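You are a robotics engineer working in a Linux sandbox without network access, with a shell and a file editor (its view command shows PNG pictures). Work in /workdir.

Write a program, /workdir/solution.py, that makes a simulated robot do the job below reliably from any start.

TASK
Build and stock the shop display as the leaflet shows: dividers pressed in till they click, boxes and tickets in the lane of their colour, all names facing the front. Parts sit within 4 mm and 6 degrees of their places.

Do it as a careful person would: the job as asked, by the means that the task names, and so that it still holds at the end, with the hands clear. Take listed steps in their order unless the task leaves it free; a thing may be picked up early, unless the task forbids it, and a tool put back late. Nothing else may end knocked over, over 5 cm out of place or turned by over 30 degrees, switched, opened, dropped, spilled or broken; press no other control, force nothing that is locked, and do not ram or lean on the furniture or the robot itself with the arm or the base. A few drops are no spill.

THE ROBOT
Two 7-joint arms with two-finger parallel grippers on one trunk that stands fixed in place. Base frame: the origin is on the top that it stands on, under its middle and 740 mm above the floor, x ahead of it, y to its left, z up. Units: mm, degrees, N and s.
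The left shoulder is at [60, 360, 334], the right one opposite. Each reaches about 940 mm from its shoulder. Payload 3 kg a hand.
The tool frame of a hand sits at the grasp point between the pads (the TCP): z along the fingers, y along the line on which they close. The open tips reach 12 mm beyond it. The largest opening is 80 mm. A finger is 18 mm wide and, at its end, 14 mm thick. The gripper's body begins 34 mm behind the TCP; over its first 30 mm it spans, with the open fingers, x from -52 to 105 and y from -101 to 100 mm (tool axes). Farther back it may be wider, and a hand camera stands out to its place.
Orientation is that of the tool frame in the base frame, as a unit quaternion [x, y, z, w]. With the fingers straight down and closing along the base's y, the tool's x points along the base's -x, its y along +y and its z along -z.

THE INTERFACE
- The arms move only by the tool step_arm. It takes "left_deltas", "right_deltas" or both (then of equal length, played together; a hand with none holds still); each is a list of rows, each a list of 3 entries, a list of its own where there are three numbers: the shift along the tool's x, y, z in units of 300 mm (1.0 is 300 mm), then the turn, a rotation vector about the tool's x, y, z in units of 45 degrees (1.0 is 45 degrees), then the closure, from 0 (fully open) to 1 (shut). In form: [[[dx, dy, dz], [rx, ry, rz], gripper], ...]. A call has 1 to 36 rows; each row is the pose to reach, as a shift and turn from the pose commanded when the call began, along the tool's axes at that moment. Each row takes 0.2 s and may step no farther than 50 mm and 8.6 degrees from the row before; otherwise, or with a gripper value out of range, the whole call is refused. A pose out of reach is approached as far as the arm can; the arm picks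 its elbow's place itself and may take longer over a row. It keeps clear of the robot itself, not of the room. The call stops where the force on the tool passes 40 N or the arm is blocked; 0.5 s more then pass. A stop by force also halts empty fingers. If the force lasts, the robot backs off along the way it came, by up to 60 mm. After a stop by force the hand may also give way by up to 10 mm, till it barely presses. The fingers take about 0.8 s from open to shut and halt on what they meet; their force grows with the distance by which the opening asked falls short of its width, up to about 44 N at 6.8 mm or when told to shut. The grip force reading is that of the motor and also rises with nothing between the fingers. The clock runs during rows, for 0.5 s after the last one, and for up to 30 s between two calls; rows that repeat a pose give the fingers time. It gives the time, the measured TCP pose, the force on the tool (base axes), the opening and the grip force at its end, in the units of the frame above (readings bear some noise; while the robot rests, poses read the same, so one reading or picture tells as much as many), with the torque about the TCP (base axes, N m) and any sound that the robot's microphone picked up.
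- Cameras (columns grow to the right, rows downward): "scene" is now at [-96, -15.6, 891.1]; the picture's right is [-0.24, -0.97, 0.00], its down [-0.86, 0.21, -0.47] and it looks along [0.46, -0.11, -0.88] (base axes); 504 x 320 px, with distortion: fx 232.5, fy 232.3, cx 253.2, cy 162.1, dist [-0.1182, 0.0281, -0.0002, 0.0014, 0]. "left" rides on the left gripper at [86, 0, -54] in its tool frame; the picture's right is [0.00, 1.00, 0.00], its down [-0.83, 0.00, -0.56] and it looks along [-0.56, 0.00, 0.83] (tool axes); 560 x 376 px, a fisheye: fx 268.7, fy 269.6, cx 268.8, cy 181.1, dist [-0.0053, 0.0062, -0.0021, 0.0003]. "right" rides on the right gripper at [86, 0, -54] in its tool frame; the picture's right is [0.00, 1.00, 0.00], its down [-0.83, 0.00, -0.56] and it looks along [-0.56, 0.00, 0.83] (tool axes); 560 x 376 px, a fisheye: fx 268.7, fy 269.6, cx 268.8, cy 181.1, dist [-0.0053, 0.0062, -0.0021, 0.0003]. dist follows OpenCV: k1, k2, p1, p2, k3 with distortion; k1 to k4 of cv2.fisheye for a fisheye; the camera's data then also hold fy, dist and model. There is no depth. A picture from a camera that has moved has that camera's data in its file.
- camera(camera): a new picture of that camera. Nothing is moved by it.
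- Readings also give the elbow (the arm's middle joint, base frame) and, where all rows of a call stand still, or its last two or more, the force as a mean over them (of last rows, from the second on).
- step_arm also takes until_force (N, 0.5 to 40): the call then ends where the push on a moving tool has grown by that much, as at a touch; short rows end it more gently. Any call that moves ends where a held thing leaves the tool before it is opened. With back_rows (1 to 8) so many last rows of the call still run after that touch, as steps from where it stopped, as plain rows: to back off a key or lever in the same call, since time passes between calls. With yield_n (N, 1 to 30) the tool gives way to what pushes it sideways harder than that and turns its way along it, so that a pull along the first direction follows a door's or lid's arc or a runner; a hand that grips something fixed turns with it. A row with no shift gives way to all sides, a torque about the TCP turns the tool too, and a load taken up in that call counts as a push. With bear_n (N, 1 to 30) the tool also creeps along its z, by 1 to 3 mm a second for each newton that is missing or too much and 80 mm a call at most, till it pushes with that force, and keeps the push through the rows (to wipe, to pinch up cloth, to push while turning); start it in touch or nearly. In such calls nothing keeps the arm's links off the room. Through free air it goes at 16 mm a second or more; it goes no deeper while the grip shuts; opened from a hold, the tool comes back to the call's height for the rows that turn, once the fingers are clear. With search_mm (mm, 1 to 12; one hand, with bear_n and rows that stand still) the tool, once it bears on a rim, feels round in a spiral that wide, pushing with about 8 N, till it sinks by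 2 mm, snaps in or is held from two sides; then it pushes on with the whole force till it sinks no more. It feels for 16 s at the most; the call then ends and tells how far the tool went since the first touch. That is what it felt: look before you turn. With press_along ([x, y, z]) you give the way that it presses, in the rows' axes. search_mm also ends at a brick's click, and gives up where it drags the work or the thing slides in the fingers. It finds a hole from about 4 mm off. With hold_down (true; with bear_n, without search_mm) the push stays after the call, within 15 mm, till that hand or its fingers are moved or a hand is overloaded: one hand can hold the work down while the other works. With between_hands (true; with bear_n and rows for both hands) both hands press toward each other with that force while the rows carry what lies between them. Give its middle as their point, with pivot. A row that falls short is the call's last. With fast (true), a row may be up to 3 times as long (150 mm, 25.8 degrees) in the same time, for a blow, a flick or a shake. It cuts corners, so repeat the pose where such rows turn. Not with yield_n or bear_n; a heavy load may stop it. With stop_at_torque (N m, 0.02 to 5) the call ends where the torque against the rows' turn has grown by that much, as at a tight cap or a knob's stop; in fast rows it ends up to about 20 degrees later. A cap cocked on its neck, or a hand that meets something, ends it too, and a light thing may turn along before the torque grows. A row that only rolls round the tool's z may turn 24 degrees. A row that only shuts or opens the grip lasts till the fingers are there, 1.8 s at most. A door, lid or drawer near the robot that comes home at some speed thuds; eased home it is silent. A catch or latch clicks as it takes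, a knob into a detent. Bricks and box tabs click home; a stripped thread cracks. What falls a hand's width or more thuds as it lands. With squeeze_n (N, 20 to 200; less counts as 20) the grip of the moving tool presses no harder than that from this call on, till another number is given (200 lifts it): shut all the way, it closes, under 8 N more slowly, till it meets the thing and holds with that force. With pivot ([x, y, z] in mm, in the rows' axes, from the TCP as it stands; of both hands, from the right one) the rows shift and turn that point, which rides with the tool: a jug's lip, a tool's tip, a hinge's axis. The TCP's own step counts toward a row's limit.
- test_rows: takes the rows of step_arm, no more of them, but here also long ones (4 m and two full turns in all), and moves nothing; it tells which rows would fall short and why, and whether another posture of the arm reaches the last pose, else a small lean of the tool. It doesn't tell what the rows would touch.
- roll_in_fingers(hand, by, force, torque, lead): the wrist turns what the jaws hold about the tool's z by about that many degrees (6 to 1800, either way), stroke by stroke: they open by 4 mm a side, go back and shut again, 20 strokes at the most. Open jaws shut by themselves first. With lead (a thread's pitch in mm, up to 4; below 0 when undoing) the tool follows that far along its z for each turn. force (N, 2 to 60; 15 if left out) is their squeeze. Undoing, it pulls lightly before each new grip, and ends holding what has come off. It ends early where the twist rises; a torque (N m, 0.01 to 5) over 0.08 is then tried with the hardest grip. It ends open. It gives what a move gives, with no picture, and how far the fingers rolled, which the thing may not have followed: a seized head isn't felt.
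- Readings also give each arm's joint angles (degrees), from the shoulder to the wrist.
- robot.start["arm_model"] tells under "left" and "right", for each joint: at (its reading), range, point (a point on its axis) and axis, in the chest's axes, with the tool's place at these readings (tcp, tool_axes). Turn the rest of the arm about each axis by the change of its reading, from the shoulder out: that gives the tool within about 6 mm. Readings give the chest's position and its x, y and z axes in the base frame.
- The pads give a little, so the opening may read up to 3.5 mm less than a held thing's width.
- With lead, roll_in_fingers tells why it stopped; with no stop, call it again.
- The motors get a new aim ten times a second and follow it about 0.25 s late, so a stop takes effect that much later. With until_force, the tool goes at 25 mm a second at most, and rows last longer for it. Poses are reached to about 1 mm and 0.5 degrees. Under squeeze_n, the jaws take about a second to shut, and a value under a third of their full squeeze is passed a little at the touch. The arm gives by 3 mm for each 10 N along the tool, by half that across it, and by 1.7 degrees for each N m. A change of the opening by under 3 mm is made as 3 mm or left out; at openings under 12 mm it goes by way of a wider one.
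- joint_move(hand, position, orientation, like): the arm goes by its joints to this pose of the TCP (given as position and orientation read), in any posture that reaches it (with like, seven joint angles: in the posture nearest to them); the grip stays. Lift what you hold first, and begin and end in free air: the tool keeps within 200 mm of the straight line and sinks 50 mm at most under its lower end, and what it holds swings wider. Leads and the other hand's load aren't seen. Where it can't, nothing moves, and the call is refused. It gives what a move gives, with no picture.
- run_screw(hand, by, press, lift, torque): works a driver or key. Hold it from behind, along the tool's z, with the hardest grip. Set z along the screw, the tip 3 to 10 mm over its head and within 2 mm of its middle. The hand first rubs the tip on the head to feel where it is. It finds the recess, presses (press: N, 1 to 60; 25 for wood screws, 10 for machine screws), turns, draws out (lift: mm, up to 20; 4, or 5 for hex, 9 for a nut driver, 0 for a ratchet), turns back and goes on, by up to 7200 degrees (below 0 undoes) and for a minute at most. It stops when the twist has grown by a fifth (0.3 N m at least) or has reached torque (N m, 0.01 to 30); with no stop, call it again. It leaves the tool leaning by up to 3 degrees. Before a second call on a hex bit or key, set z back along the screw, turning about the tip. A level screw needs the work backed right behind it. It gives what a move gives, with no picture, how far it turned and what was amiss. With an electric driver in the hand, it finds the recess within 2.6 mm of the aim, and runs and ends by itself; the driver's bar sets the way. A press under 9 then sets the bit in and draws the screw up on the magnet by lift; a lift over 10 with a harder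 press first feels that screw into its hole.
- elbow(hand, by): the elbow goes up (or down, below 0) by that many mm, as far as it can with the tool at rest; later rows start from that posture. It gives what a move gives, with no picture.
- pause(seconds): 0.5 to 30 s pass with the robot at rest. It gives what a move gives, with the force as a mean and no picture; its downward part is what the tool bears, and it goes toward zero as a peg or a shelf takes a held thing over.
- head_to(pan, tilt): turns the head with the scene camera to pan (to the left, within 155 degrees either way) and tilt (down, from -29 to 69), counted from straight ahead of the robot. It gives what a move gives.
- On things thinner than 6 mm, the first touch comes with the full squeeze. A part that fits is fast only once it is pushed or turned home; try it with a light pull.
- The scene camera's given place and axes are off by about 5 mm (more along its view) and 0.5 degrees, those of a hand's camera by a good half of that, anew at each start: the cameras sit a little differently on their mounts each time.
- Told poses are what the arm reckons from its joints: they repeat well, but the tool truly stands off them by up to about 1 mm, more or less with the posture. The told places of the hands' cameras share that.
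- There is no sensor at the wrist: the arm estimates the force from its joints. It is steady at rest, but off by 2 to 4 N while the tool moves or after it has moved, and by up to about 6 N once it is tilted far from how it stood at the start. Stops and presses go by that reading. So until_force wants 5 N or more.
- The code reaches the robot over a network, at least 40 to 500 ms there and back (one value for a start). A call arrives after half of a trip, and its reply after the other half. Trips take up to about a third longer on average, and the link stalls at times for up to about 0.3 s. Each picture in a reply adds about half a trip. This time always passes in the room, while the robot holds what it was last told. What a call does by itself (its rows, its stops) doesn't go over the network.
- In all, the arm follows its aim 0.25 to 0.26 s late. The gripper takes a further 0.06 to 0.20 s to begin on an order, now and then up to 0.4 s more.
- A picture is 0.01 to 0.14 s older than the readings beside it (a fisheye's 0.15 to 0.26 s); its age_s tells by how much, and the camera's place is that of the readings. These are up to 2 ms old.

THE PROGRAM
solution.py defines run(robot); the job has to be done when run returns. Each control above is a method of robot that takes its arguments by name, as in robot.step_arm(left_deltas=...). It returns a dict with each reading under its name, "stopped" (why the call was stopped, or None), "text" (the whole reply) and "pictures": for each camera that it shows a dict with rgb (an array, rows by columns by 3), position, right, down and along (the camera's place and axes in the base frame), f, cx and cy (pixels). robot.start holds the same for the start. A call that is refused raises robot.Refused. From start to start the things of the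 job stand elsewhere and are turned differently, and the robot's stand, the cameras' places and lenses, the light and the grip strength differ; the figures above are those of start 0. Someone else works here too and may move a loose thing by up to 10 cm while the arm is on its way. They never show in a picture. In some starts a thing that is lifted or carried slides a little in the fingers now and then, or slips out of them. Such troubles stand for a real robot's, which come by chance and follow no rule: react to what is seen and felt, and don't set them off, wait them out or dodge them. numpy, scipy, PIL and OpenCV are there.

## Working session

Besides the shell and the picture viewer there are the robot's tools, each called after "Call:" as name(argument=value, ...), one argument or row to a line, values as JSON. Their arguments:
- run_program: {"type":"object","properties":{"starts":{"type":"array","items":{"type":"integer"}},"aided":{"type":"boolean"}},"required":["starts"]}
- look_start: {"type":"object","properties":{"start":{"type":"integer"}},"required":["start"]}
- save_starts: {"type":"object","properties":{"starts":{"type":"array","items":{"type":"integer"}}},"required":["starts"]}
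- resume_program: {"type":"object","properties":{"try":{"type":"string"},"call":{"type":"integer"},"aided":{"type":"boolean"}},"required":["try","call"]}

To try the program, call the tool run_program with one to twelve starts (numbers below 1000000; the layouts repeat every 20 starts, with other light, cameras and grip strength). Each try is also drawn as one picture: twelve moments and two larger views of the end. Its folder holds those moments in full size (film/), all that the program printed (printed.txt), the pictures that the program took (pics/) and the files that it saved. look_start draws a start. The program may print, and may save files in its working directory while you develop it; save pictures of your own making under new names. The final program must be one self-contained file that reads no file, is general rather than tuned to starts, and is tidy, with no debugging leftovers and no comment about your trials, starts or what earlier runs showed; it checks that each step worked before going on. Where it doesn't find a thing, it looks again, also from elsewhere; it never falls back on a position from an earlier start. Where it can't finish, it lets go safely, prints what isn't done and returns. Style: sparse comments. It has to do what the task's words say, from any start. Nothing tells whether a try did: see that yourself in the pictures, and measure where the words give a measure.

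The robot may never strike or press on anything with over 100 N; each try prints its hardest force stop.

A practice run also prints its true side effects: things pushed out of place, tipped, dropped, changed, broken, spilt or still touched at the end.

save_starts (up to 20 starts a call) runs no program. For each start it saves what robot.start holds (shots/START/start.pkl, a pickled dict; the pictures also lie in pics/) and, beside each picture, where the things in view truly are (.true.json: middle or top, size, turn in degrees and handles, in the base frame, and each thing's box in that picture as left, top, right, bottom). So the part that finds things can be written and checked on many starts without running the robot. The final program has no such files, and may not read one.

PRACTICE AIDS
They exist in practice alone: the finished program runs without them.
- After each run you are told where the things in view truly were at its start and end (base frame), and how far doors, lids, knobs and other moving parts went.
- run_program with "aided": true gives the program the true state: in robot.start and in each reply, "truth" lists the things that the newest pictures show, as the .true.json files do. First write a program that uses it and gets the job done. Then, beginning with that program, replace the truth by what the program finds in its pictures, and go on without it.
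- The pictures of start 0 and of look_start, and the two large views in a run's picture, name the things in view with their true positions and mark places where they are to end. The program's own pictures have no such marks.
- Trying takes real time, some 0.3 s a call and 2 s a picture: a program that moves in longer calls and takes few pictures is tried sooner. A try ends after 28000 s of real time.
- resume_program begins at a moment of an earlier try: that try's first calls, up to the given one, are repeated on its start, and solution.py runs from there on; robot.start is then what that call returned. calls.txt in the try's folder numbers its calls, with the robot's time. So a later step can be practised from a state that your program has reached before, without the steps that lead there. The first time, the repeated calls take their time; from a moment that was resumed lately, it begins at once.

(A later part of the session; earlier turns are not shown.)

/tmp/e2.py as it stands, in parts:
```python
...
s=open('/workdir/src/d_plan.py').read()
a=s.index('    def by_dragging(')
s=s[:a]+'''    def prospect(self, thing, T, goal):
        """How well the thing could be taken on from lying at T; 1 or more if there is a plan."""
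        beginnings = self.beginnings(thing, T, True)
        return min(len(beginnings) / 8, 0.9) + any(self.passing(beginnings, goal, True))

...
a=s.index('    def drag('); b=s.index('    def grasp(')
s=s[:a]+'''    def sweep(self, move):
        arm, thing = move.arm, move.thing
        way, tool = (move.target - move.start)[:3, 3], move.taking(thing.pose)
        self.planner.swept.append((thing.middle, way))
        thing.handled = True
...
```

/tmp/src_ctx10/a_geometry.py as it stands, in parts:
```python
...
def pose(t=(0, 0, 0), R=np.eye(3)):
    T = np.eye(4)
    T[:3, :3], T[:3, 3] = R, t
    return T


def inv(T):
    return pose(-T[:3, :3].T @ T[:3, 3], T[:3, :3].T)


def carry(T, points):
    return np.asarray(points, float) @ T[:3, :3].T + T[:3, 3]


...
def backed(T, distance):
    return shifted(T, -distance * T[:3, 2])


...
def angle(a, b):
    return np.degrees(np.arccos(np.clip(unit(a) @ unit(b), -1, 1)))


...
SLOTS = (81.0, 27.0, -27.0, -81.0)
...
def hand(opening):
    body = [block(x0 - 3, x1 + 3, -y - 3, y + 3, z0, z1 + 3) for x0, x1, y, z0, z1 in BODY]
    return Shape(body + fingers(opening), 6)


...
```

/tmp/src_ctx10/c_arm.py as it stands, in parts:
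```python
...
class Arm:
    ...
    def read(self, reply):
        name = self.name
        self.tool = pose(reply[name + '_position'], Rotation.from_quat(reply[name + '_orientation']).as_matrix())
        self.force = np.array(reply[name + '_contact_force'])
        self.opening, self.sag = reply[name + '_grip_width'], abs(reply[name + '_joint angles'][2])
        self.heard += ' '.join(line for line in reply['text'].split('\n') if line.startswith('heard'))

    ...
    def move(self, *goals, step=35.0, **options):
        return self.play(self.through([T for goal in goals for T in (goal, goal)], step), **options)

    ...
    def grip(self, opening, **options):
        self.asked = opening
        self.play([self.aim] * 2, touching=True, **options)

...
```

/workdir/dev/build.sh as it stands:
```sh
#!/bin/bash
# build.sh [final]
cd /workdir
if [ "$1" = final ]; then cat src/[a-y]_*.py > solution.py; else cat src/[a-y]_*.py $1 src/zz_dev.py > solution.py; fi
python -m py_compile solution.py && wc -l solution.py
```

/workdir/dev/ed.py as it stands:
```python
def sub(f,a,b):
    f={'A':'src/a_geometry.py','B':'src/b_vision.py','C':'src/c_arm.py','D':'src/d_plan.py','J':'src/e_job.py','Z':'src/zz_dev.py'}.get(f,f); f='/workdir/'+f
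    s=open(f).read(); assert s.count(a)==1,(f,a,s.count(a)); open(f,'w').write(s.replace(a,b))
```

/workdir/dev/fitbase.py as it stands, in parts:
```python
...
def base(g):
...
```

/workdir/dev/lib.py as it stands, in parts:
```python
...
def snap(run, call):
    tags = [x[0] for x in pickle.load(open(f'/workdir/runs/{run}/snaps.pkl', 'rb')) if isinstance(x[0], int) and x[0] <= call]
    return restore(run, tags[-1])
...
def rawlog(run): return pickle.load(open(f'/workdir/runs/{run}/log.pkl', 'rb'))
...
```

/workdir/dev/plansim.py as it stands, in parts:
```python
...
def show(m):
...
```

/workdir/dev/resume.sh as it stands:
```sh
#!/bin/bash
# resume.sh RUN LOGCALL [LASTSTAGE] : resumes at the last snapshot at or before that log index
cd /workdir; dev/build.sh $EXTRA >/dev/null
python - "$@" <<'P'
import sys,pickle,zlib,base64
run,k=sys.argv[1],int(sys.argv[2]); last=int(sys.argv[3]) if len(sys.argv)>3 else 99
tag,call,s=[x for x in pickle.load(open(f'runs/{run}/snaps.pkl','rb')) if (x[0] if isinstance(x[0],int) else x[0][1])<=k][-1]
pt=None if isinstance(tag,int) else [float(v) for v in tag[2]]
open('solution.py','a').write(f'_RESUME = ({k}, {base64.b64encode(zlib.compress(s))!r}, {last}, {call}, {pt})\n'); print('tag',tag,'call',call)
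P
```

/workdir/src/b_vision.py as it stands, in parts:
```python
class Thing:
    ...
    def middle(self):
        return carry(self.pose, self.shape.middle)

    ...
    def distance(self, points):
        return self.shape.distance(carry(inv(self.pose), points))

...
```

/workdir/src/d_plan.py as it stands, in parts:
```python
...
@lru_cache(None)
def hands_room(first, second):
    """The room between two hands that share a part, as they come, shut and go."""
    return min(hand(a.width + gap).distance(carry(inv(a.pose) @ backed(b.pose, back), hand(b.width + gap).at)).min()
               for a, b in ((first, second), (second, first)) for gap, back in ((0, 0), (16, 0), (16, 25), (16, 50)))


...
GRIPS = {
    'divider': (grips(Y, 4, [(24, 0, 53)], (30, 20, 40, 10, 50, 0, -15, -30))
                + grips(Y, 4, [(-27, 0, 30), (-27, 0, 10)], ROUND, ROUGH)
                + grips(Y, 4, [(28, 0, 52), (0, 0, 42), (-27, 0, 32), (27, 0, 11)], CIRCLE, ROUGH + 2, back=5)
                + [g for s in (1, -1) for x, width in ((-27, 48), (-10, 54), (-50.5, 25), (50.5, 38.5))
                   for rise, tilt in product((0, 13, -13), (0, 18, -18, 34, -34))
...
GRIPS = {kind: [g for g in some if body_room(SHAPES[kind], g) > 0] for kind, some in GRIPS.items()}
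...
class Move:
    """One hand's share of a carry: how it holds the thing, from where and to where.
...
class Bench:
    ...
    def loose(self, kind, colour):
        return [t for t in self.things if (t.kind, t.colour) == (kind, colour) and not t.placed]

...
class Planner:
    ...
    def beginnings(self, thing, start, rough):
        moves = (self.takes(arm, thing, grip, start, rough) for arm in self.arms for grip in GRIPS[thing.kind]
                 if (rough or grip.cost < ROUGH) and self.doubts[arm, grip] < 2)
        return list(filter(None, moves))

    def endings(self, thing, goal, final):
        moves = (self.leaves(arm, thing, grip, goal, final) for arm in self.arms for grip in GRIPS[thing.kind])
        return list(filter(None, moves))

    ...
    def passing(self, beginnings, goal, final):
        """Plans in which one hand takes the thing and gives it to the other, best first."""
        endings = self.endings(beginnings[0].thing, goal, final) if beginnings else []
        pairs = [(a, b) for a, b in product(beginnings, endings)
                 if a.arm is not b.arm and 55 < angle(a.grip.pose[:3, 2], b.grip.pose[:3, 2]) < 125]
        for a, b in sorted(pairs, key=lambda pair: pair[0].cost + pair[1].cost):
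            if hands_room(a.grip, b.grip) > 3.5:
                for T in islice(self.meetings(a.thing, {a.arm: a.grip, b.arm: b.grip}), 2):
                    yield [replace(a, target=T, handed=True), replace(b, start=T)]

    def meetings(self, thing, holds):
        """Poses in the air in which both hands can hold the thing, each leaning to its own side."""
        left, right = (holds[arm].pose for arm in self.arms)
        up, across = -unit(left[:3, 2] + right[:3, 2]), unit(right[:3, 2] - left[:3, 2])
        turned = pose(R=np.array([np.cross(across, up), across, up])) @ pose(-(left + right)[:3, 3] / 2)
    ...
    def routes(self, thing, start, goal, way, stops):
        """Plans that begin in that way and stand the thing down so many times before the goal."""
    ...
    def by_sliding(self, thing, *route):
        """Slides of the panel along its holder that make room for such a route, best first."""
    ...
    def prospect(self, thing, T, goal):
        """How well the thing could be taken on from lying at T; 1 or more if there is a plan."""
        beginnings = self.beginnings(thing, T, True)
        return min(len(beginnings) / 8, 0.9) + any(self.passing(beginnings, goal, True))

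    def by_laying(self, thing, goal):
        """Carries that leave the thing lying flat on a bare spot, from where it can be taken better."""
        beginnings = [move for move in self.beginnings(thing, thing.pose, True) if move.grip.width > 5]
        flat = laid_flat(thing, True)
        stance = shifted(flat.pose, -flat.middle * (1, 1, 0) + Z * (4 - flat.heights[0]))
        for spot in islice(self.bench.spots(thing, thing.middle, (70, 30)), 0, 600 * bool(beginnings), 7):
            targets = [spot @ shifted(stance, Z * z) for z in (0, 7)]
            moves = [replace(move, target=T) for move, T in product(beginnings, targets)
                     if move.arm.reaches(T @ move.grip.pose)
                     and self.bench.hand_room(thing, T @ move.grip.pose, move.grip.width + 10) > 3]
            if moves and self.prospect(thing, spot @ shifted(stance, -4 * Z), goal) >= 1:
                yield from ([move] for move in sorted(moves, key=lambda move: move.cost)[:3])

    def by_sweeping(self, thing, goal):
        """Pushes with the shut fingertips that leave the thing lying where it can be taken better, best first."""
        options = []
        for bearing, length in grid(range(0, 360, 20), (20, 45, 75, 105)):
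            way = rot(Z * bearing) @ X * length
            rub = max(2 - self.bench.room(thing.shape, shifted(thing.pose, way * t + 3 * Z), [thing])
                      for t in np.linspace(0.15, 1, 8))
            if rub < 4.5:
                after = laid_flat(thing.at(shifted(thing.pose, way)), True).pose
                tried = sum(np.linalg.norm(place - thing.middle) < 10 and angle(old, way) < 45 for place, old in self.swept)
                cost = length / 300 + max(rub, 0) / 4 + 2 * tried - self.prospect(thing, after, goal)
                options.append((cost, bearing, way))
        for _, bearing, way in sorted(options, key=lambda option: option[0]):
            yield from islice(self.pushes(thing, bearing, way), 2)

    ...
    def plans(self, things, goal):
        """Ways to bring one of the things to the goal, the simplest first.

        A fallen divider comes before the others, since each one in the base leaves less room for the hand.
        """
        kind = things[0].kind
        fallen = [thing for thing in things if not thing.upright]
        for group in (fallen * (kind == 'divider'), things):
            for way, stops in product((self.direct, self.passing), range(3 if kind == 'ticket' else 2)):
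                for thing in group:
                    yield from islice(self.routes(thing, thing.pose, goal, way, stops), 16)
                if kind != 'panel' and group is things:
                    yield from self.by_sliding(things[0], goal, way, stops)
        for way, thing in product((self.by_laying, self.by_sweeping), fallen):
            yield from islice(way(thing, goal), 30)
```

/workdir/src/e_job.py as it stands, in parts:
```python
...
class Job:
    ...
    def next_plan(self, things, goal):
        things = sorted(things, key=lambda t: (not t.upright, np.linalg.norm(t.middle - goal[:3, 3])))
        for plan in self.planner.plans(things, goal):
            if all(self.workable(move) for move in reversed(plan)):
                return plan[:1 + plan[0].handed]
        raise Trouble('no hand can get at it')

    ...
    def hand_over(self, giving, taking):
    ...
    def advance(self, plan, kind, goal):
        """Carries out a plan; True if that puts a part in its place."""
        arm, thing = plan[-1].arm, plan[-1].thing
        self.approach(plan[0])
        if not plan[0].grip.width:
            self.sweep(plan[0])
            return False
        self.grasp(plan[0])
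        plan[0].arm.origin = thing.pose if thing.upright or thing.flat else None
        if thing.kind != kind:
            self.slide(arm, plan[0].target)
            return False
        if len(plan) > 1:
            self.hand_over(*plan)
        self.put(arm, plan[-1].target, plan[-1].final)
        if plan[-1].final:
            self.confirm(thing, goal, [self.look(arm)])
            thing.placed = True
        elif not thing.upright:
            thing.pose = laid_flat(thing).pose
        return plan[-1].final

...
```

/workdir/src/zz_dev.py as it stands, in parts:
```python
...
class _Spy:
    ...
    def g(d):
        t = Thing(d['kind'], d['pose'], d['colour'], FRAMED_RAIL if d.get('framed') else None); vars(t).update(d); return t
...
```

```bash
cd /workdir && cat dev/plansim.py | head -50; cat > /tmp/w4.py <<'E'
import sys; sys.path.insert(0,'/workdir/dev')
from plansim import *
for run,call in (('037_start161',141),('037_start179',126),('037_start166',127),('037_start167',198),('036_start149',187)):
    job=snap(run,call); b=job.bench; P=job.planner
    for t in b.loose('divider','divider'):
        if not t.upright:
            t0=time.time(); B=P.beginnings(t,t.pose,True)
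            done=[s for s in job.done]
            print(run,call,t.middle.round(),t.pose[:3,2],t.pose[:3,1],len(B),'done',[s[2][1] for s in done])
            for y in SLOTS:
                if any(s[2][1]==y for s in done): continue
                goal=b.base.pose@pose((0,y,9)); E=P.endings(t,goal,True)
                pairs=[(a,e) for a,e in product(B,E) if a.arm is not e.arm]
                ang=[angle(a.grip.pose[:3,2],e.grip.pose[:3,2]) for a,e in pairs]
                ok=[(a,e) for (a,e),g in zip(pairs,ang) if 55<g<125]
                print('  slot',y,'endings',Counter(m.arm.name for m in E),'begin',Counter(m.arm.name for m in B),'angle ok',len(ok),'room',sorted([round(hands_room(a.grip,e.grip),1) for a,e in ok])[-3:])
            pl=next(P.plans([t],goal),None); print('  plan',pl and '>'.join(map(show,pl)),round(time.time()-t0))
E
python /tmp/w4.py
```

```text
import sys,json; sys.path.insert(0,'/workdir/dev')
from lib import *
def show(m):
    a=m.arm; tilt=np.degrees(np.arctan2(m.grip.pose[:3,2]@m.grip.pose[:3,0]*0+m.grip.pose[2,0],-m.grip.pose[2,2]))
    s=f"{a.name[0]}{tilt:+.0f}"
    if m.grip.sink: s+='P'+str(m.grip.width)
    if m.askew: s+=f'A{m.askew:.0f}'
    if m.thing.kind=='ticket' and m.grip.width<40: s+=f'w{m.grip.width}'
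    if not m.grip.width: s='SWEEP'+a.name[0]+str((m.target-m.start)[:2,3].round())
    if m.thing.kind=='box' and m.grip.width>30: s+='Y'
    if m.thing.kind=='rail': s+=f"y{m.grip.pose[1,3]:.0f}"
    if m.thing.kind=='ticket' and m.grip.drop and m.grip.pose[0,0]>0: s+='far'
    return s
def world(st):
  tr={}
  for c in ('scene','left','right'):
    for t in json.load(open(f'/workdir/shots/{st}/pics/000_{c}.true.json'))['things']: tr[t['name'],tuple(t['centre'])]=t
  r={'truth':list(tr.values())}
  job=restore('019_start6',0); b=job.bench; B=true_base(r); d=B[:3,3]-b.base.pose[:3,3]
  for t in [b.base]+b.holders+b.furniture: t.pose=shifted(t.pose,d)
  h=[x for x in b.holders if x.kind=='ticket holder'][0]; b.holders.append(h.at(shifted(h.pose,Y*78)))
  pan=[t for t in b.things if t.kind=='panel'][0]; pan.pose=shifted(pan.pose,d)
  b.things=[Thing(k,T,c) for k,c,S,T,t in truths(r) if k!='panel']+[pan]
  for t in b.things: t.plain=1
  return job
if __name__=='__main__':
 for st in map(int,sys.argv[1:]):
  job=world(st); b=job.bench
  if len(b.things)<15: print('few',len(b.things))
  line=f'{st}:'; t0=time.time()
  for k,c,p in STEPS:
    goal=b.base.pose@pose(p); line+=' '+k[0]+':'
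    for _ in range(5):
        th=sorted([t for t in b.things if (t.kind,t.colour)==(k,c) and not t.placed],key=lambda t:np.linalg.norm(t.middle-goal[:3,3]))
        pl=next(job.planner.plans(th,goal),None) if th else None
        if not pl:
            line+='NONE'
            if th: th[0].pose=goal; th[0].placed=True
            break
        m=pl[0]
        if m.thing.kind!=k: line+=f'slide{(m.target-m.start)[1,3]:+.0f}>'; m.thing.pose=m.target; continue
        line+='>'.join(map(show,pl))+(f'@{m.target[2,3]:.0f}' if m.handed else ''); m.thing.pose=goal; m.thing.placed=True; break
  print(line,round(time.time()-t0),flush=True)
037_start161 141 [ 242. -282.   28.] [-0.01 -0.87  0.49] [0.01 0.49 0.87] 4 done [81.0, 27.0]
  slot -27.0 endings Counter({'left': 15, 'right': 14}) begin Counter({'right': 4}) angle ok 60 room [np.float64(-12.9), np.float64(-7.1), np.float64(-5.0)]
  slot -81.0 endings Counter({'left': 11, 'right': 10}) begin Counter({'right': 4}) angle ok 44 room [np.float64(-12.9), np.float64(-7.1), np.float64(-5.0)]
  plan r+0 33
037_start179 126 [ 260. -262.   24.] [ 0.   -0.92  0.38] [0.01 0.38 0.92] 2 done [81.0]
  slot 27.0 endings Counter({'left': 15, 'right': 14}) begin Counter({'right': 2}) angle ok 30 room [np.float64(-12.9), np.float64(-7.1), np.float64(-5.0)]
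  slot -27.0 endings Counter({'left': 15, 'right': 13}) begin Counter({'right': 2}) angle ok 30 room [np.float64(-12.9), np.float64(-7.1), np.float64(-5.0)]
  slot -81.0 endings Counter({'left': 11, 'right': 8}) begin Counter({'right': 2}) angle ok 22 room [np.float64(-12.9), np.float64(-7.1), np.float64(-5.0)]
  plan SWEEPr[-9. 50.] 55
037_start166 127 [ 293. -324.   27.] [-0.   -0.87  0.49] [0.01 0.49 0.87] 6 done [81.0]
  slot 27.0 endings Counter({'left': 15, 'right': 14}) begin Counter({'right': 6}) angle ok 90 room [np.float64(-10.6), np.float64(-7.1), np.float64(-5.0)]
  slot -27.0 endings Counter({'left': 15, 'right': 14}) begin Counter({'right': 6}) angle ok 90 room [np.float64(-10.6), np.float64(-7.1), np.float64(-5.0)]
  slot -81.0 endings Counter({'left': 11, 'right': 9}) begin Counter({'right': 6}) angle ok 66 room [np.float64(-10.6), np.float64(-7.1), np.float64(-5.0)]
  plan r+0P36 38
037_start167 198 [ 256. -428.   25.] [ 0.   -0.9   0.43] [0.01 0.43 0.9 ] 6 done [81.0, 27.0, -81.0]
  slot -27.0 endings Counter({'left': 15, 'right': 12}) begin Counter({'right': 6}) angle ok 30 room [np.float64(-12.9), np.float64(-7.1), np.float64(-5.0)]
  plan r+22A45>r+20 1
036_start149 187 [ 302. -235.   28.] [-0.    0.83  0.56] [ 0.01  0.56 -0.83] 22 done [27.0, -27.0, 81.0]
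  slot -81.0 endings Counter({'left': 11, 'right': 10}) begin Counter({'right': 22}) angle ok 45 room [np.float64(-10.6), np.float64(-7.1), np.float64(-5.0)]
  plan r+30A-36>r+20 3
```

```bash
cd /workdir && cp -r src /tmp/src_ctx11 && cat dev/ed.py && cat > /tmp/e1.py <<'E'
import sys; sys.path.insert(0,'/workdir/dev')
from ed import sub
sub('D','''        pairs = [(a, b) for a, b in product(beginnings, endings)
                 if a.arm is not b.arm and 55 < angle(a.grip.pose[:3, 2], b.grip.pose[:3, 2]) < 125]
        for a, b in sorted(pairs, key=lambda pair: pair[0].cost + pair[1].cost):
            if hands_room(a.grip, b.grip) > 3.5:
                for T in islice(self.meetings(a.thing, {a.arm: a.grip, b.arm: b.grip}), 2):
                    yield [replace(a, target=T, handed=True), replace(b, start=T)]

    def meetings(self, thing, holds):
        """Poses in the air in which both hands can hold the thing, each leaning to its own side."""
        left, right = (holds[arm].pose for arm in self.arms)
''','''        for a, b in sorted(product(beginnings, endings), key=lambda pair: pair[0].cost + pair[1].cost):
            if a.arm is not b.arm and can_share(a.grip, b.grip):
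                for T in islice(self.meetings(a, b), 2):
                    yield [replace(a, target=T, handed=True), replace(b, start=T)]

    def relaying(self, beginnings, goal, final):
        """Plans in which the thing goes to the other hand and back."""
        for a in sorted(beginnings, key=lambda move: move.cost)[:6]:
            other = next(arm for arm in self.arms if arm is not a.arm)
            spans = [Move(other, a.thing, grip, grip.width + 20, self.doubts[other, grip] + grip.cost / 2)
                     for grip in GRIPS[a.thing.kind] if not grip.sink and can_share(a.grip, grip, 5)]
            for b, c in islice(self.passing(spans, goal, final), 0, 8, 2):
                for T in islice(self.meetings(a, b), 1):
                    yield [replace(a, target=T, handed=True), replace(b, start=T), c]

    def meetings(self, giving, taking):
        """Poses in the air in which both hands can hold the thing, each leaning to its own side."""
        thing, holds = giving.thing, {move.arm: move.grip for move in (giving, taking)}
        left, right = (holds[arm].pose for arm in self.arms)
''')
sub('C' if 'def hands_room' in open('/workdir/src/c_arm.py').read() else 'D','''def hands_room(first, second):
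    """The room between two hands that share a part, as they come, shut and go."""
    return min(hand(a.width + gap).distance(carry(inv(a.pose) @ backed(b.pose, back), hand(b.width + gap).at)).min()
               for a, b in ((first, second), (second, first)) for gap, back in ((0, 0), (16, 0), (16, 25), (16, 50)))
''','''def can_share(first, second, room=3.5):
    """Whether two hands have room on one part, as they come, shut and go."""
    return 55 < angle(first.pose[:3, 2], second.pose[:3, 2]) < 125 and all(
        hand(a.width + gap).distance(carry(inv(a.pose) @ backed(b.pose, back), hand(b.width + gap).at)).min() > room
        for gap, back in ((16, 0), (0, 0), (16, 25), (16, 50)) for a, b in ((first, second), (second, first)))
''')
s=open('/workdir/src/d_plan.py').read()
a=s.index('    def by_laying'); b=s.index('    def by_sweeping')
open('/workdir/src/d_plan.py','w').write(s[:a]+s[b:])
sub('D','''        return min(len(beginnings) / 8, 0.9) + any(self.passing(beginnings, goal, True))
''','''        return min(len(beginnings) / 8, 0.9) + any(self.passing(beginnings, goal, True))
''')
sub('D','''        for group in (fallen * (kind == 'divider'), things):
            for way, stops in product((self.direct, self.passing), range(3 if kind == 'ticket' else 2)):
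                for thing in group:
                    yield from islice(self.routes(thing, thing.pose, goal, way, stops), 16)
                if kind != 'panel' and group is things:
                    yield from self.by_sliding(things[0], goal, way, stops)
        for way, thing in product((self.by_laying, self.by_sweeping), fallen):
            yield from islice(way(thing, goal), 30)
''','''        ways = [*product((self.direct, self.passing), range(3 if kind == 'ticket' else 2)), (self.relaying, 0)]
        for group, (way, stops) in product((fallen * (kind == 'divider'), things), ways):
            for thing in group:
                yield from islice(self.routes(thing, thing.pose, goal, way, stops), 16)
            if kind != 'panel' and group is things:
                yield from self.by_sliding(things[0], goal, way, stops)
        for thing in fallen:
            yield from islice(self.by_sweeping(thing, goal), 30)
''')
sub('J','''                return plan[:1 + plan[0].handed]
''','''                return plan[:1 + [move.handed for move in plan].index(False)]
''')
sub('J','''        if len(plan) > 1:
            self.hand_over(*plan)
''','''        for giving, taking in pairwise(plan):
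            self.hand_over(giving, taking)
''')
E
python /tmp/e1.py && cat > /tmp/w4.py <<'E'
import sys; sys.path.insert(0,'/workdir/dev')
from plansim import *
for run,call in (('037_start161',141),('037_start179',126),('037_start166',127),('037_start167',198),('036_start149',187)):
    job=snap(run,call); b=job.bench; P=job.planner
    for t in b.loose('divider','divider'):
        if not t.upright:
            t0=time.time(); B=P.beginnings(t,t.pose,True)
            y=next(y for y in SLOTS if not any(s[2][1]==y for s in job.done)); goal=b.base.pose@pose((0,y,9))
            print(run,call,t.middle.round(),t.pose[:3,2],len(B),[(show(m),round(m.cost,1)) for m in sorted(B,key=lambda m:m.cost)[:8]])
            for pl in islice(P.plans([t],goal),3): print('  plan','>'.join(show(m)+str(m.grip.pose[:3,3].round()) for m in pl),round(time.time()-t0))
E
python /tmp/w4.py
```

```text
def sub(f,a,b):
    f={'A':'src/a_geometry.py','B':'src/b_vision.py','C':'src/c_arm.py','D':'src/d_plan.py','J':'src/e_job.py','Z':'src/zz_dev.py'}.get(f,f); f='/workdir/'+f
    s=open(f).read(); assert s.count(a)==1,(f,a,s.count(a)); open(f,'w').write(s.replace(a,b))
037_start161 141 [ 242. -282.   28.] [-0.01 -0.87  0.49] 4 [('r+18P36', np.float64(6.8)), ('r-34P52', np.float64(7.3)), ('r+34P52', np.float64(7.3)), ('r+34P46', np.float64(8.4))]
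  plan r+0[  0. -10. 145.] 36
  plan r-15[  0. -10. 145.] 36
037_start179 126 [ 260. -262.   24.] [ 0.   -0.92  0.38] 2 [('r+18P36', np.float64(6.7)), ('r+34P46', np.float64(7.1))]
  plan r+0[  0. -10. 145.] 38
  plan r-15[  0. -10. 145.] 38
  plan r+0[  0. -10. 145.] 38
037_start166 127 [ 293. -324.   27.] [-0.   -0.87  0.49] 6 [('r+0P36', np.float64(3.8)), ('r+18P36', np.float64(5.1)), ('r+18P52', np.float64(5.4)), ('r-18P52', np.float64(7.1)), ('r+34P52', np.float64(7.5)), ('r+34P46', np.float64(8.4))]
  plan r+0P36[50. 17. 26.]>l+112[-27.   0.  10.]>r+0[24.  0. 53.] 6
  plan r-18P52[-12.  20.  32.]>l+90[-27.   0.  30.]>r-10[24.  0. 53.] 7
  plan r+0P36[50. 17. 26.]>l+112[-27.   0.  10.]>r+0[24.  0. 53.] 45
037_start167 198 [ 256. -428.   25.] [ 0.   -0.9   0.43] 6 [('r+10A45', np.float64(5.6)), ('r+20A45', np.float64(5.8)), ('r+18P36', np.float64(6.0)), ('r+34P46', np.float64(6.4)), ('r+0A36', np.float64(9.0)), ('r+22A45', np.float64(9.2))]
  plan r+22A45[30.  0. 57.]>r+20[24.  0. 53.] 1
  plan r+22A45[30.  0. 57.]>r+30[24.  0. 53.] 1
  plan r+20A45[24.  0. 53.]>l-90[-27.   0.  30.]>r+0[24.  0. 53.] 6
036_start149 187 [ 302. -235.   28.] [-0.    0.83  0.56] 22 [('r+30A-36', np.float64(3.4)), ('r+0P36', np.float64(3.6)), ('r+20A-36', np.float64(3.9)), ('r+10A-26', np.float64(4.0)), ('r-10A26', np.float64(4.0)), ('r+0A26', np.float64(4.3)), ('r+0A-26', np.float64(4.4)), ('r+15A26', np.float64(4.7))]
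  plan r+30A-36[24.  0. 53.]>r+20[24.  0. 53.] 3
  plan r+20A-36[24.  0. 53.]>r+20[24.  0. 53.] 3
  plan r+30A-36[24.  0. 53.]>r-20[24.  0. 53.] 3
```

```bash
cd /workdir && cat > /tmp/w5.py <<'E'
import sys; sys.path.insert(0,'/workdir/dev')
from plansim import *
for run,call in (('037_start161',141),('037_start179',126)):
    job=snap(run,call); b=job.bench; P=job.planner
    for t in b.loose('divider','divider'):
        if not t.upright:
            B=P.beginnings(t,t.pose,True)
            y=next(y for y in SLOTS if not any(s[2][1]==y for s in job.done)); goal=b.base.pose@pose((0,y,9))
            for a in B:
                spans=[Move(job.left,t,g,24,0) for g in GRIPS['divider'] if not g.sink and can_share(a.grip,g,5)]
                print(show(a),a.grip.pose[:3,3].round(),a.grip.pose[:3,2].round(2),a.grip.pose[:3,0].round(2),len(spans),[(show(m),m.grip.pose[:3,3].round().tolist(),len(list(islice(P.meetings(a,m),2))),any(P.passing([m],goal,True))) for m in spans][:14])
E
python /tmp/w5.py
```

```text
r+34P46 [-23.  19.  30.] [-0.56 -0.8  -0.22] [-0.83  0.54  0.15] 0 []
r-34P52 [-6. 19. 32.] [-0.56 -0.8  -0.2 ] [ 0.83 -0.54 -0.13] 9 [('l-90', [-27.0, 0.0, 30.0], 0, True), ('l+90', [-27.0, 0.0, 30.0], 2, True), ('l-68', [-27.0, 0.0, 30.0], 0, True), ('l+68', [-27.0, 0.0, 30.0], 2, True), ('l-90', [-32.0, 0.0, 32.0], 0, True), ('l+90', [-32.0, 0.0, 32.0], 2, True), ('l-68', [-32.0, 0.0, 34.0], 0, True), ('l+68', [-32.0, 0.0, 34.0], 2, True), ('l-45', [-31.0, 0.0, 36.0], 0, True)]
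r+34P52 [-6. 19. 32.] [-0.56 -0.8  -0.2 ] [-0.83  0.54  0.13] 0 []
r+18P36 [48. 19. 27.] [-0.31 -0.9  -0.32] [-0.95  0.29  0.1 ] 21 [('l-90', [-27.0, 0.0, 30.0], 0, True), ('l+90', [-27.0, 0.0, 30.0], 0, True), ('l-68', [-27.0, 0.0, 30.0], 0, True), ('l+68', [-27.0, 0.0, 30.0], 1, True), ('l-90', [-27.0, 0.0, 10.0], 0, True), ('l+90', [-27.0, 0.0, 10.0], 0, True), ('l-68', [-27.0, 0.0, 10.0], 0, True), ('l+68', [-27.0, 0.0, 10.0], 1, True), ('l-112', [-27.0, 0.0, 10.0], 0, True), ('l+112', [-27.0, 0.0, 10.0], 2, True), ('l-135', [-27.0, 0.0, 10.0], 0, True), ('l+135', [-27.0, 0.0, 10.0], 2, True), ('l-158', [-27.0, 0.0, 10.0], 0, False), ('l+158', [-27.0, 0.0, 10.0], 2, False)]
r+34P46 [-23.  19.  30.] [-0.56 -0.8  -0.22] [-0.83  0.54  0.15] 0 []
r+18P36 [48. 19. 27.] [-0.31 -0.9  -0.32] [-0.95  0.29  0.1 ] 21 [('l-90', [-27.0, 0.0, 30.0], 0, True), ('l+90', [-27.0, 0.0, 30.0], 0, True), ('l-68', [-27.0, 0.0, 30.0], 0, True), ('l+68', [-27.0, 0.0, 30.0], 0, True), ('l-90', [-27.0, 0.0, 10.0], 0, True), ('l+90', [-27.0, 0.0, 10.0], 0, True), ('l-68', [-27.0, 0.0, 10.0], 0, True), ('l+68', [-27.0, 0.0, 10.0], 0, True), ('l-112', [-27.0, 0.0, 10.0], 0, True), ('l+112', [-27.0, 0.0, 10.0], 2, True), ('l-135', [-27.0, 0.0, 10.0], 0, True), ('l+135', [-27.0, 0.0, 10.0], 2, True), ('l-158', [-27.0, 0.0, 10.0], 0, False), ('l+158', [-27.0, 0.0, 10.0], 2, False)]
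```

```bash
cd /workdir && cat > /tmp/e1.py <<'E'
import sys; sys.path.insert(0,'/workdir/dev')
from ed import sub
sub('D','''            spans = [Move(other, a.thing, grip, grip.width + 20, self.doubts[other, grip] + grip.cost / 2)
                     for grip in GRIPS[a.thing.kind] if not grip.sink and can_share(a.grip, grip, 5)]
            for b, c in islice(self.passing(spans, goal, final), 0, 8, 2):
                for T in islice(self.meetings(a, b), 1):
                    yield [replace(a, target=T, handed=True), replace(b, start=T), c]
''','''            spans = (Move(other, a.thing, grip, grip.width + 16, self.doubts[other, grip] + grip.cost / 2)
                     for grip in GRIPS[a.thing.kind] if not grip.sink and can_share(a.grip, grip, 5))
            spans = [replace(b, start=T) for b in islice(spans, 24) for T in islice(self.meetings(a, b), 1)]
            for b, c in islice(self.passing(spans, goal, final), 4):
                yield [replace(a, target=b.start, handed=True), b, c]
''')
E
python /tmp/e1.py && python /tmp/w4.py; cat > /tmp/drops0.py <<'E'
_LAST = 0
E
EXTRA=/tmp/drops0.py dev/resume.sh 037_start179 126 0
```

```text
037_start161 141 [ 242. -282.   28.] [-0.01 -0.87  0.49] 4 [('r+18P36', np.float64(6.8)), ('r-34P52', np.float64(7.3)), ('r+34P52', np.float64(7.3)), ('r+34P46', np.float64(8.4))]
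  plan r+18P36[48. 19. 27.]>l+68[-27.   0.  30.]>r-10[24.  0. 53.] 6
  plan r+18P36[48. 19. 27.]>l+68[-27.   0.  10.]>r-10[24.  0. 53.] 6
  plan r+18P36[48. 19. 27.]>l+68[-27.   0.  30.]>r-30[24.  0. 53.] 7
037_start179 126 [ 260. -262.   24.] [ 0.   -0.92  0.38] 2 [('r+18P36', np.float64(6.7)), ('r+34P46', np.float64(7.1))]
  plan r+18P36[48. 19. 27.]>l+112[-27.   0.  10.]>r+0[24.  0. 53.] 5
  plan r+18P36[48. 19. 27.]>l+112[-27.   0.  10.]>r-10[24.  0. 53.] 5
  plan r+18P36[48. 19. 27.]>l+112[-27.   0.  10.]>r-10[24.  0. 53.] 5
037_start166 127 [ 293. -324.   27.] [-0.   -0.87  0.49] 6 [('r+0P36', np.float64(3.8)), ('r+18P36', np.float64(5.1)), ('r+18P52', np.float64(5.4)), ('r-18P52', np.float64(7.1)), ('r+34P52', np.float64(7.5)), ('r+34P46', np.float64(8.4))]
  plan r+0P36[50. 17. 26.]>l+112[-27.   0.  10.]>r+0[24.  0. 53.] 6
  plan r+0P36[50. 17. 26.]>l+112[-27.   0.  10.]>r+0[24.  0. 53.] 6
  plan r+0P36[50. 17. 26.]>l+112[-27.   0.  10.]>r-10[24.  0. 53.] 6
037_start167 198 [ 256. -428.   25.] [ 0.   -0.9   0.43] 6 [('r+10A45', np.float64(5.6)), ('r+20A45', np.float64(5.8)), ('r+18P36', np.float64(6.0)), ('r+34P46', np.float64(6.4)), ('r+0A36', np.float64(9.0)), ('r+22A45', np.float64(9.2))]
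  plan r+22A45[30.  0. 57.]>r+20[24.  0. 53.] 1
  plan r+22A45[30.  0. 57.]>r+30[24.  0. 53.] 1
  plan r+10A45[24.  0. 53.]>l-68[-27.   0.  30.]>r+0[24.  0. 53.] 5
036_start149 187 [ 302. -235.   28.] [-0.    0.83  0.56] 22 [('r+30A-36', np.float64(3.4)), ('r+0P36', np.float64(3.6)), ('r+20A-36', np.float64(3.9)), ('r+10A-26', np.float64(4.0)), ('r-10A26', np.float64(4.0)), ('r+0A26', np.float64(4.3)), ('r+0A-26', np.float64(4.4)), ('r+15A26', np.float64(4.7))]
  plan r+30A-36[24.  0. 53.]>r+20[24.  0. 53.] 3
  plan r+20A-36[24.  0. 53.]>r+20[24.  0. 53.] 3
  plan r+30A-36[24.  0. 53.]>r-20[24.  0. 53.] 3
tag 110 call 110
```

Call:
resume_program(
  try="037_start179",
  call=110,
  aided=true,
)

```text
start 179: the program ran to its end; ended at 459 s after 155 calls; force stops 0; side effects: none; picture: runs/038_start179/film.png
truly, at the start (base frame, mm): front rail middle [340.0, -360.0, 26.0], turned -90.0 degrees; back panel middle [410.0, -360.0, 85.0], turned -90.0 degrees; teal floss box middle [300.0, 269.0, 45.0], turned 174.0 degrees; teal floss box middle [408.0, 60.0, 45.0], turned 95.0 degrees; teal price ticket middle [203.0, 170.0, 28.0], turned -90.0 degrees; orange plaster box middle [288.0, 165.0, 45.0], turned -20.0 degrees; orange plaster box middle [388.0, 250.0, 45.0], turned -90.0 degrees; orange price ticket middle [203.0, 90.0, 28.0], turned -90.0 degrees; purple cotton bud box middle [288.0, 80.0, 45.0], turned -98.0 degrees; purple cotton bud box middle [388.0, 165.0, 45.0], turned -76.0 degrees; purple price ticket middle [203.0, 250.0, 28.0], turned -90.0 degrees; lane divider middle [233.0, -275.0, 42.0], turned -90.0 degrees; lane divider middle [233.0, -331.0, 42.0], turned -90.0 degrees; lane divider middle [233.0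, -387.0, 42.0], turned -90.0 degrees; lane divider middle [233.0, -443.0, 42.0], turned -90.0 degrees; display leaflet middle [565.0, 196.0, 133.0], turned -89.0 degrees
truly, at the end (base frame, mm): front rail middle [340.0, -360.0, 26.0], turned -90.0 degrees; back panel middle [409.0, -360.0, 85.0], turned -90.0 degrees; teal floss box middle [300.0, 269.0, 45.0], turned 174.0 degrees; teal floss box middle [408.0, 60.0, 45.0], turned 95.0 degrees; teal price ticket middle [203.0, 170.0, 28.0], turned -90.0 degrees; orange plaster box middle [288.0, 165.0, 45.0], turned -20.0 degrees; orange plaster box middle [388.0, 250.0, 45.0], turned -90.0 degrees; orange price ticket middle [203.0, 90.0, 28.0], turned -90.0 degrees; purple cotton bud box middle [288.0, 80.0, 45.0], turned -98.0 degrees; purple cotton bud box middle [388.0, 165.0, 45.0], turned -76.0 degrees; purple price ticket middle [203.0, 250.0, 28.0], turned -90.0 degrees; lane divider middle [302.0, -9.0, 51.0], turned -90.0 degrees; lane divider middle [302.0, -117.0, 51.0], turned -90.0 degrees; lane divider middle [301.0, -171.0, 51.0], turned -90.0 degrees; lane divider middle [302.0, -63.0, 51.0], turned -90.0 degrees; display base middle [302.0, -90.0, 34.0], turned -90.0 degrees
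Trouble with the divider: the fingers missed the divider.
```

```bash
cd /workdir && cut -c1-230 runs/038_start179/notes.txt | head -50
```

```text
[0] STEP ('divider', 'divider', (0, 27.0, 9)) 1
[8] WIDE [35.9, -455.0, 645.9] [44.6, -26.7, -37.7, 168.6, -16.0, 44.2, -140.0]
[15] front divider 0.6350462681018967 0.628113519479636 0.8587807648665016 [-1.9  -1.46 -0.13] <err [0.4 0.  0.7] yaw 2 tilt 66>
[29] plan [('divider', 'right', [48.0, 19.0, 27.0], 36, [414.0, 119.0, 171.0]), ('divider', 'left', [-27.0, 0.0, 30.0], 4, [404.0, 124.0, 250.0]), ('divider', 'right', [24.0, 0.0, 53.0], 4, [303.0, -63.0, 18.0])] 23
[32] pick divider right [48.28 18.97 26.77] 0.0 [ 27.   7. 177.] moved [ 0.03 -0.34 -0.77] [0.77 1.05 0.21] 0.91 153 <err [ 0.4 -0.3 -0. ] yaw -0 tilt 66>
[35] grasp divider right 36 0.0 [-1.9 -1.8 -0.2] <err [ -2.6 -21.3  13. ] yaw 175 tilt 90>
[36] TROUBLE the fingers missed the divider
[51] stock [('panel', array([ 411., -360.,   86.]), 0, 0.89, 0.55), ('divider', array([ 234., -387.,   42.]), 0, 0.78, 0.77), ('rail', array([ 340., -360.,   26.]), 0, 0.84, 0.57), ('divider', array([ 263., -241.,   11.]), -118, 0
[51] STEP ('divider', 'divider', (0, -27.0, 9)) 1
[64] front divider 0.727392842897196 0.6459620982217438 0.8491106676541631 [-0.34  0.09  0.04] <err [ 1.2 -0.1  0.5] yaw 119 tilt 90>
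[73] plan [('divider', 'left', [-50.0, 12.0, 12.0], 25, [403.0, -71.0, 153.0]), ('divider', 'right', [24.0, 0.0, 53.0], 4, [303.0, -117.0, 18.0])] 14
[76] pick divider left [-50.5  12.   12.5] -0.0 [-0.  0. -7.] moved [-1.77 -0.54  0.47] [-0.03 -0.39 -0.74] 0.92 133 <err [-0.6 -0.6  1. ] yaw -168 tilt 90>
[79] grasp divider left 25 25.2 [0.5 0.2 2.1] <err [-0.6 -0.6  1. ] yaw -45 tilt 90>
[85] pass divider right [24.  0. 53.] [ 0.45 -0.8   0.33] [ 0.44  0.08 -0.27] 0.92 134 <err [-0.4 -0.4  1.3] yaw -0 tilt 45> <err [-0.9  0.4  1. ] yaw 0 tilt 45>
[88] grasp divider right 4 4.1 [-0.9 -3.3 -3.6] <err [-0.4 -0.4  1.3] yaw -0 tilt 45>
[96] held divider <err [-0.7 -0.1  1.2] yaw -0 tilt 0>
[96] hold divider ([-0.3, 0.0, 0.8], [0.0, 2.0, 0.0], 0.87, 79) ([-0.3, 0.0, 0.8], [0.0, 2.0, 0.0], 0.87, 79)
[96] base [-0.47  0.43  0.27] [-0.03  0.03  0.31] 0.84 312
[98] lower divider True 0.1 [-3.8 -3.2 -2.6] heard: snap
[101] confirm divider [-1.45  0.31  0.07] [-0.19 -0.    0.53] 0.95 143 <err [-0.1  0.   0.1] yaw 1 tilt 0> <err [ 1.4 -0.3 -0. ] yaw 0 tilt 0>
[101] STEP ('divider', 'divider', (0, -81.0, 9)) 1
[106] plan [('divider', 'right', [24.0, 0.0, 53.0], 4, [303.0, -171.0, 18.0])] 4
[109] pick divider right [24.  0. 53.] 0.0 [ 0. 30. -0.] moved [-0.12  0.5   0.11] [-0.16  0.01  0.09] 0.95 130 <err [0.7 0.1 0.6] yaw 0 tilt 0>
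[112] grasp divider right 4 4.1 [-2.4  0.1 -1.8] <err [0.7 0.1 0.6] yaw 0 tilt 0>
[116] held divider <err [0.5 0.6 0.7] yaw 0 tilt 0>
[116] hold divider ([-0.4, 0.3, 0.5], [0.0, 0.0, 0.0], 0.83, 65) ([-0.4, 0.3, 0.5], [0.0, 0.0, 0.0], 0.83, 65)
[116] base [-1.07  0.47  0.68] [0.07 0.04 0.15] 0.89 313
[118] lower divider True -0.3 [ 1.8 -3.  -7.1] heard: snap
[121] confirm divider [-1.89 -0.37  0.08] [-0.17 -0.   -0.23] 0.91 128 <err [ 0.6 -0.6  0. ] yaw -0 tilt 0> <err [ 2.5 -0.3 -0.1] yaw 0 tilt 0>
[121] STEP ('divider', 'divider', (0, 27.0, 9)) 2
[126] plan [('divider', 'right', [24.0, 0.0, 53.0], 4, [303.0, -63.0, 18.0])] 5
[129] pick divider right [24.  0. 53.] -0.0 [-0. 30. -0.] moved [-0.08  0.5   0.12] [0.34 0.01 0.03] 0.95 130 <err [ 0.7 -0.   0.4] yaw 0 tilt 0>
[132] grasp divider right 4 4.1 [-1.4 -0.4 -1.6] <err [ 0.7 -0.   0.4] yaw 0 tilt 0>
[136] held divider <err [0.5 0.7 0.3] yaw 0 tilt 0>
[136] hold divider ([-0.3, -0.3, 0.6], [-0.0, 0.0, 0.0], 0.9, 73) ([-0.3, -0.3, 0.6], [-0.0, 0.0, 0.0], 0.9, 73)
[136] base [-1.48 -0.05  0.17] [ 0.07  0.06 -0.07] 0.89 262
[138] lower divider True 1.2 [-3.4  0.4  0.6] 
[139] press 72.6 [-3.9  0.1  5.8] 
[140] press 72.1 [-3.   0.2  8.4] 
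[141] press 71.7 [-4.2 -0.6 14.3] 
[142] press 71.7 [-6.8 -1.7 21.6] 
[143] press 71.7 [-8.9 -2.5 28.5] 
[150] press 87.7 [-4.5 -0.8  6. ] 
[151] press 87.1 [-7.1 -0.6 13.1] 
[152] press 87.2 [-8.2 -0.8 17.5] 
[153] press 86.6 [-9.5 -1.  22.5] heard: snap
[155] confirm divider [-1.54 -0.37  0.01] [ 0.43 -0.   -0.39] 0.7 61 <err [-0.3 -0.6  0.1] yaw -0 tilt 0> <err [ 1.3 -0.3  0. ] yaw 0 tilt 0>
```

```bash
cd /workdir && cat > /tmp/t1.py <<'E'
import sys; sys.path.insert(0,'/workdir/dev')
from lib import *
L=rawlog(sys.argv[1]); kind=sys.argv[4]; arm=sys.argv[5] if len(sys.argv)>5 else 'right'
for i in range(int(sys.argv[2]),int(sys.argv[3])+1):
    n,k,r=L[i]
    if arm+'_position' in r:
        p=np.array(r[arm+'_position'])
        ts=sorted([t for t in r.get('truth',[]) if t['name'].endswith(kind)],key=lambda t:np.linalg.norm(p-t['centre']))[:1]
        print(i,n,p,r[arm+'_grip_width'],r[arm+'_contact_force'],[(t['centre'],t['yaw'],t['tilt']) for t in ts],(r.get('stopped') or '')[:50])
E
cp /tmp/t1.py dev/track.py; python dev/track.py 038_start179 30 37 divider; cat dev/see.py; ls runs/038_start179/pics | head -20
```

```text
31 step_arm [ 307.  -245.5   78.7] 56.1 [-0.9, -2.3, -0.3] [([259.0, -262.0, 24.0], -90.0, 66)] 
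33 step_arm [ 308.3 -247.6   56.9] 56.1 [-2.1, -0.2, 0.8] [([259.0, -262.0, 24.0], -90.0, 66)] 
34 step_arm [ 307.  -248.6   36.2] 56.1 [-2.1, -1.7, 0.1] [([259.0, -258.0, 25.0], -120.0, 76)] 
35 step_arm [ 307.  -248.6   36.2] 0.0 [-1.9, -1.8, -0.2] [([262.0, -241.0, 11.0], 95.0, 90)] 
36 step_arm [ 307.  -248.6   36.2] 55.8 [-2.1, -1.7, -0.1] [([262.0, -241.0, 11.0], 95.0, 90)] 
37 step_arm [ 307.  -248.6   36.2] 55.8 [-2.1, -1.8, -0.1] [([262.0, -241.0, 11.0], 95.0, 90)] 
import sys; sys.path.insert(0,'/workdir/dev')
from plansim import *
def see(run,call,kind,colour=None,n=3,sc=2,pad=30):
    job=snap(run,call); b=job.bench; L=loadlog(f'/workdir/runs/{run}')
    arms,V=views_of(L[:call+1])
    for a,j in zip(arms.values(),job.arms): a.mount_error=j.mount_error; a.wood=j.wood
    views=sorted(V['left']+V['right'],key=lambda v:v.call)[-n:]
    ts=b.loose(kind,colour or kind)
    for t in ts: print(run,str(t),t.middle.round(1),'z-axis',t.pose[:3,2],'x-axis',t.pose[:3,0],'h',np.round(t.heights,1),round(t.quality,2),round(t.plain,2))
    print('  truth',[(x['centre'],x['yaw'],x['tilt']) for x in L[views[-1].call][2].get('truth',[]) if kind in x['name'] and (colour or kind) in x['name']])
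    return job,ts,views,[overlay(v,[(t.shape,t.pose) for t in ts],sc,pad=pad) for v in views]
136_right.json
136_right.png
143_right.json
143_right.png
146_right.json
146_right.png
153_right.json
153_right.png
173_right.json
173_right.png
184_right.json
184_right.png
190_right.json
190_right.png
194_right.json
194_right.png
200_right.json
200_right.png
205_right.json
205_right.png
```

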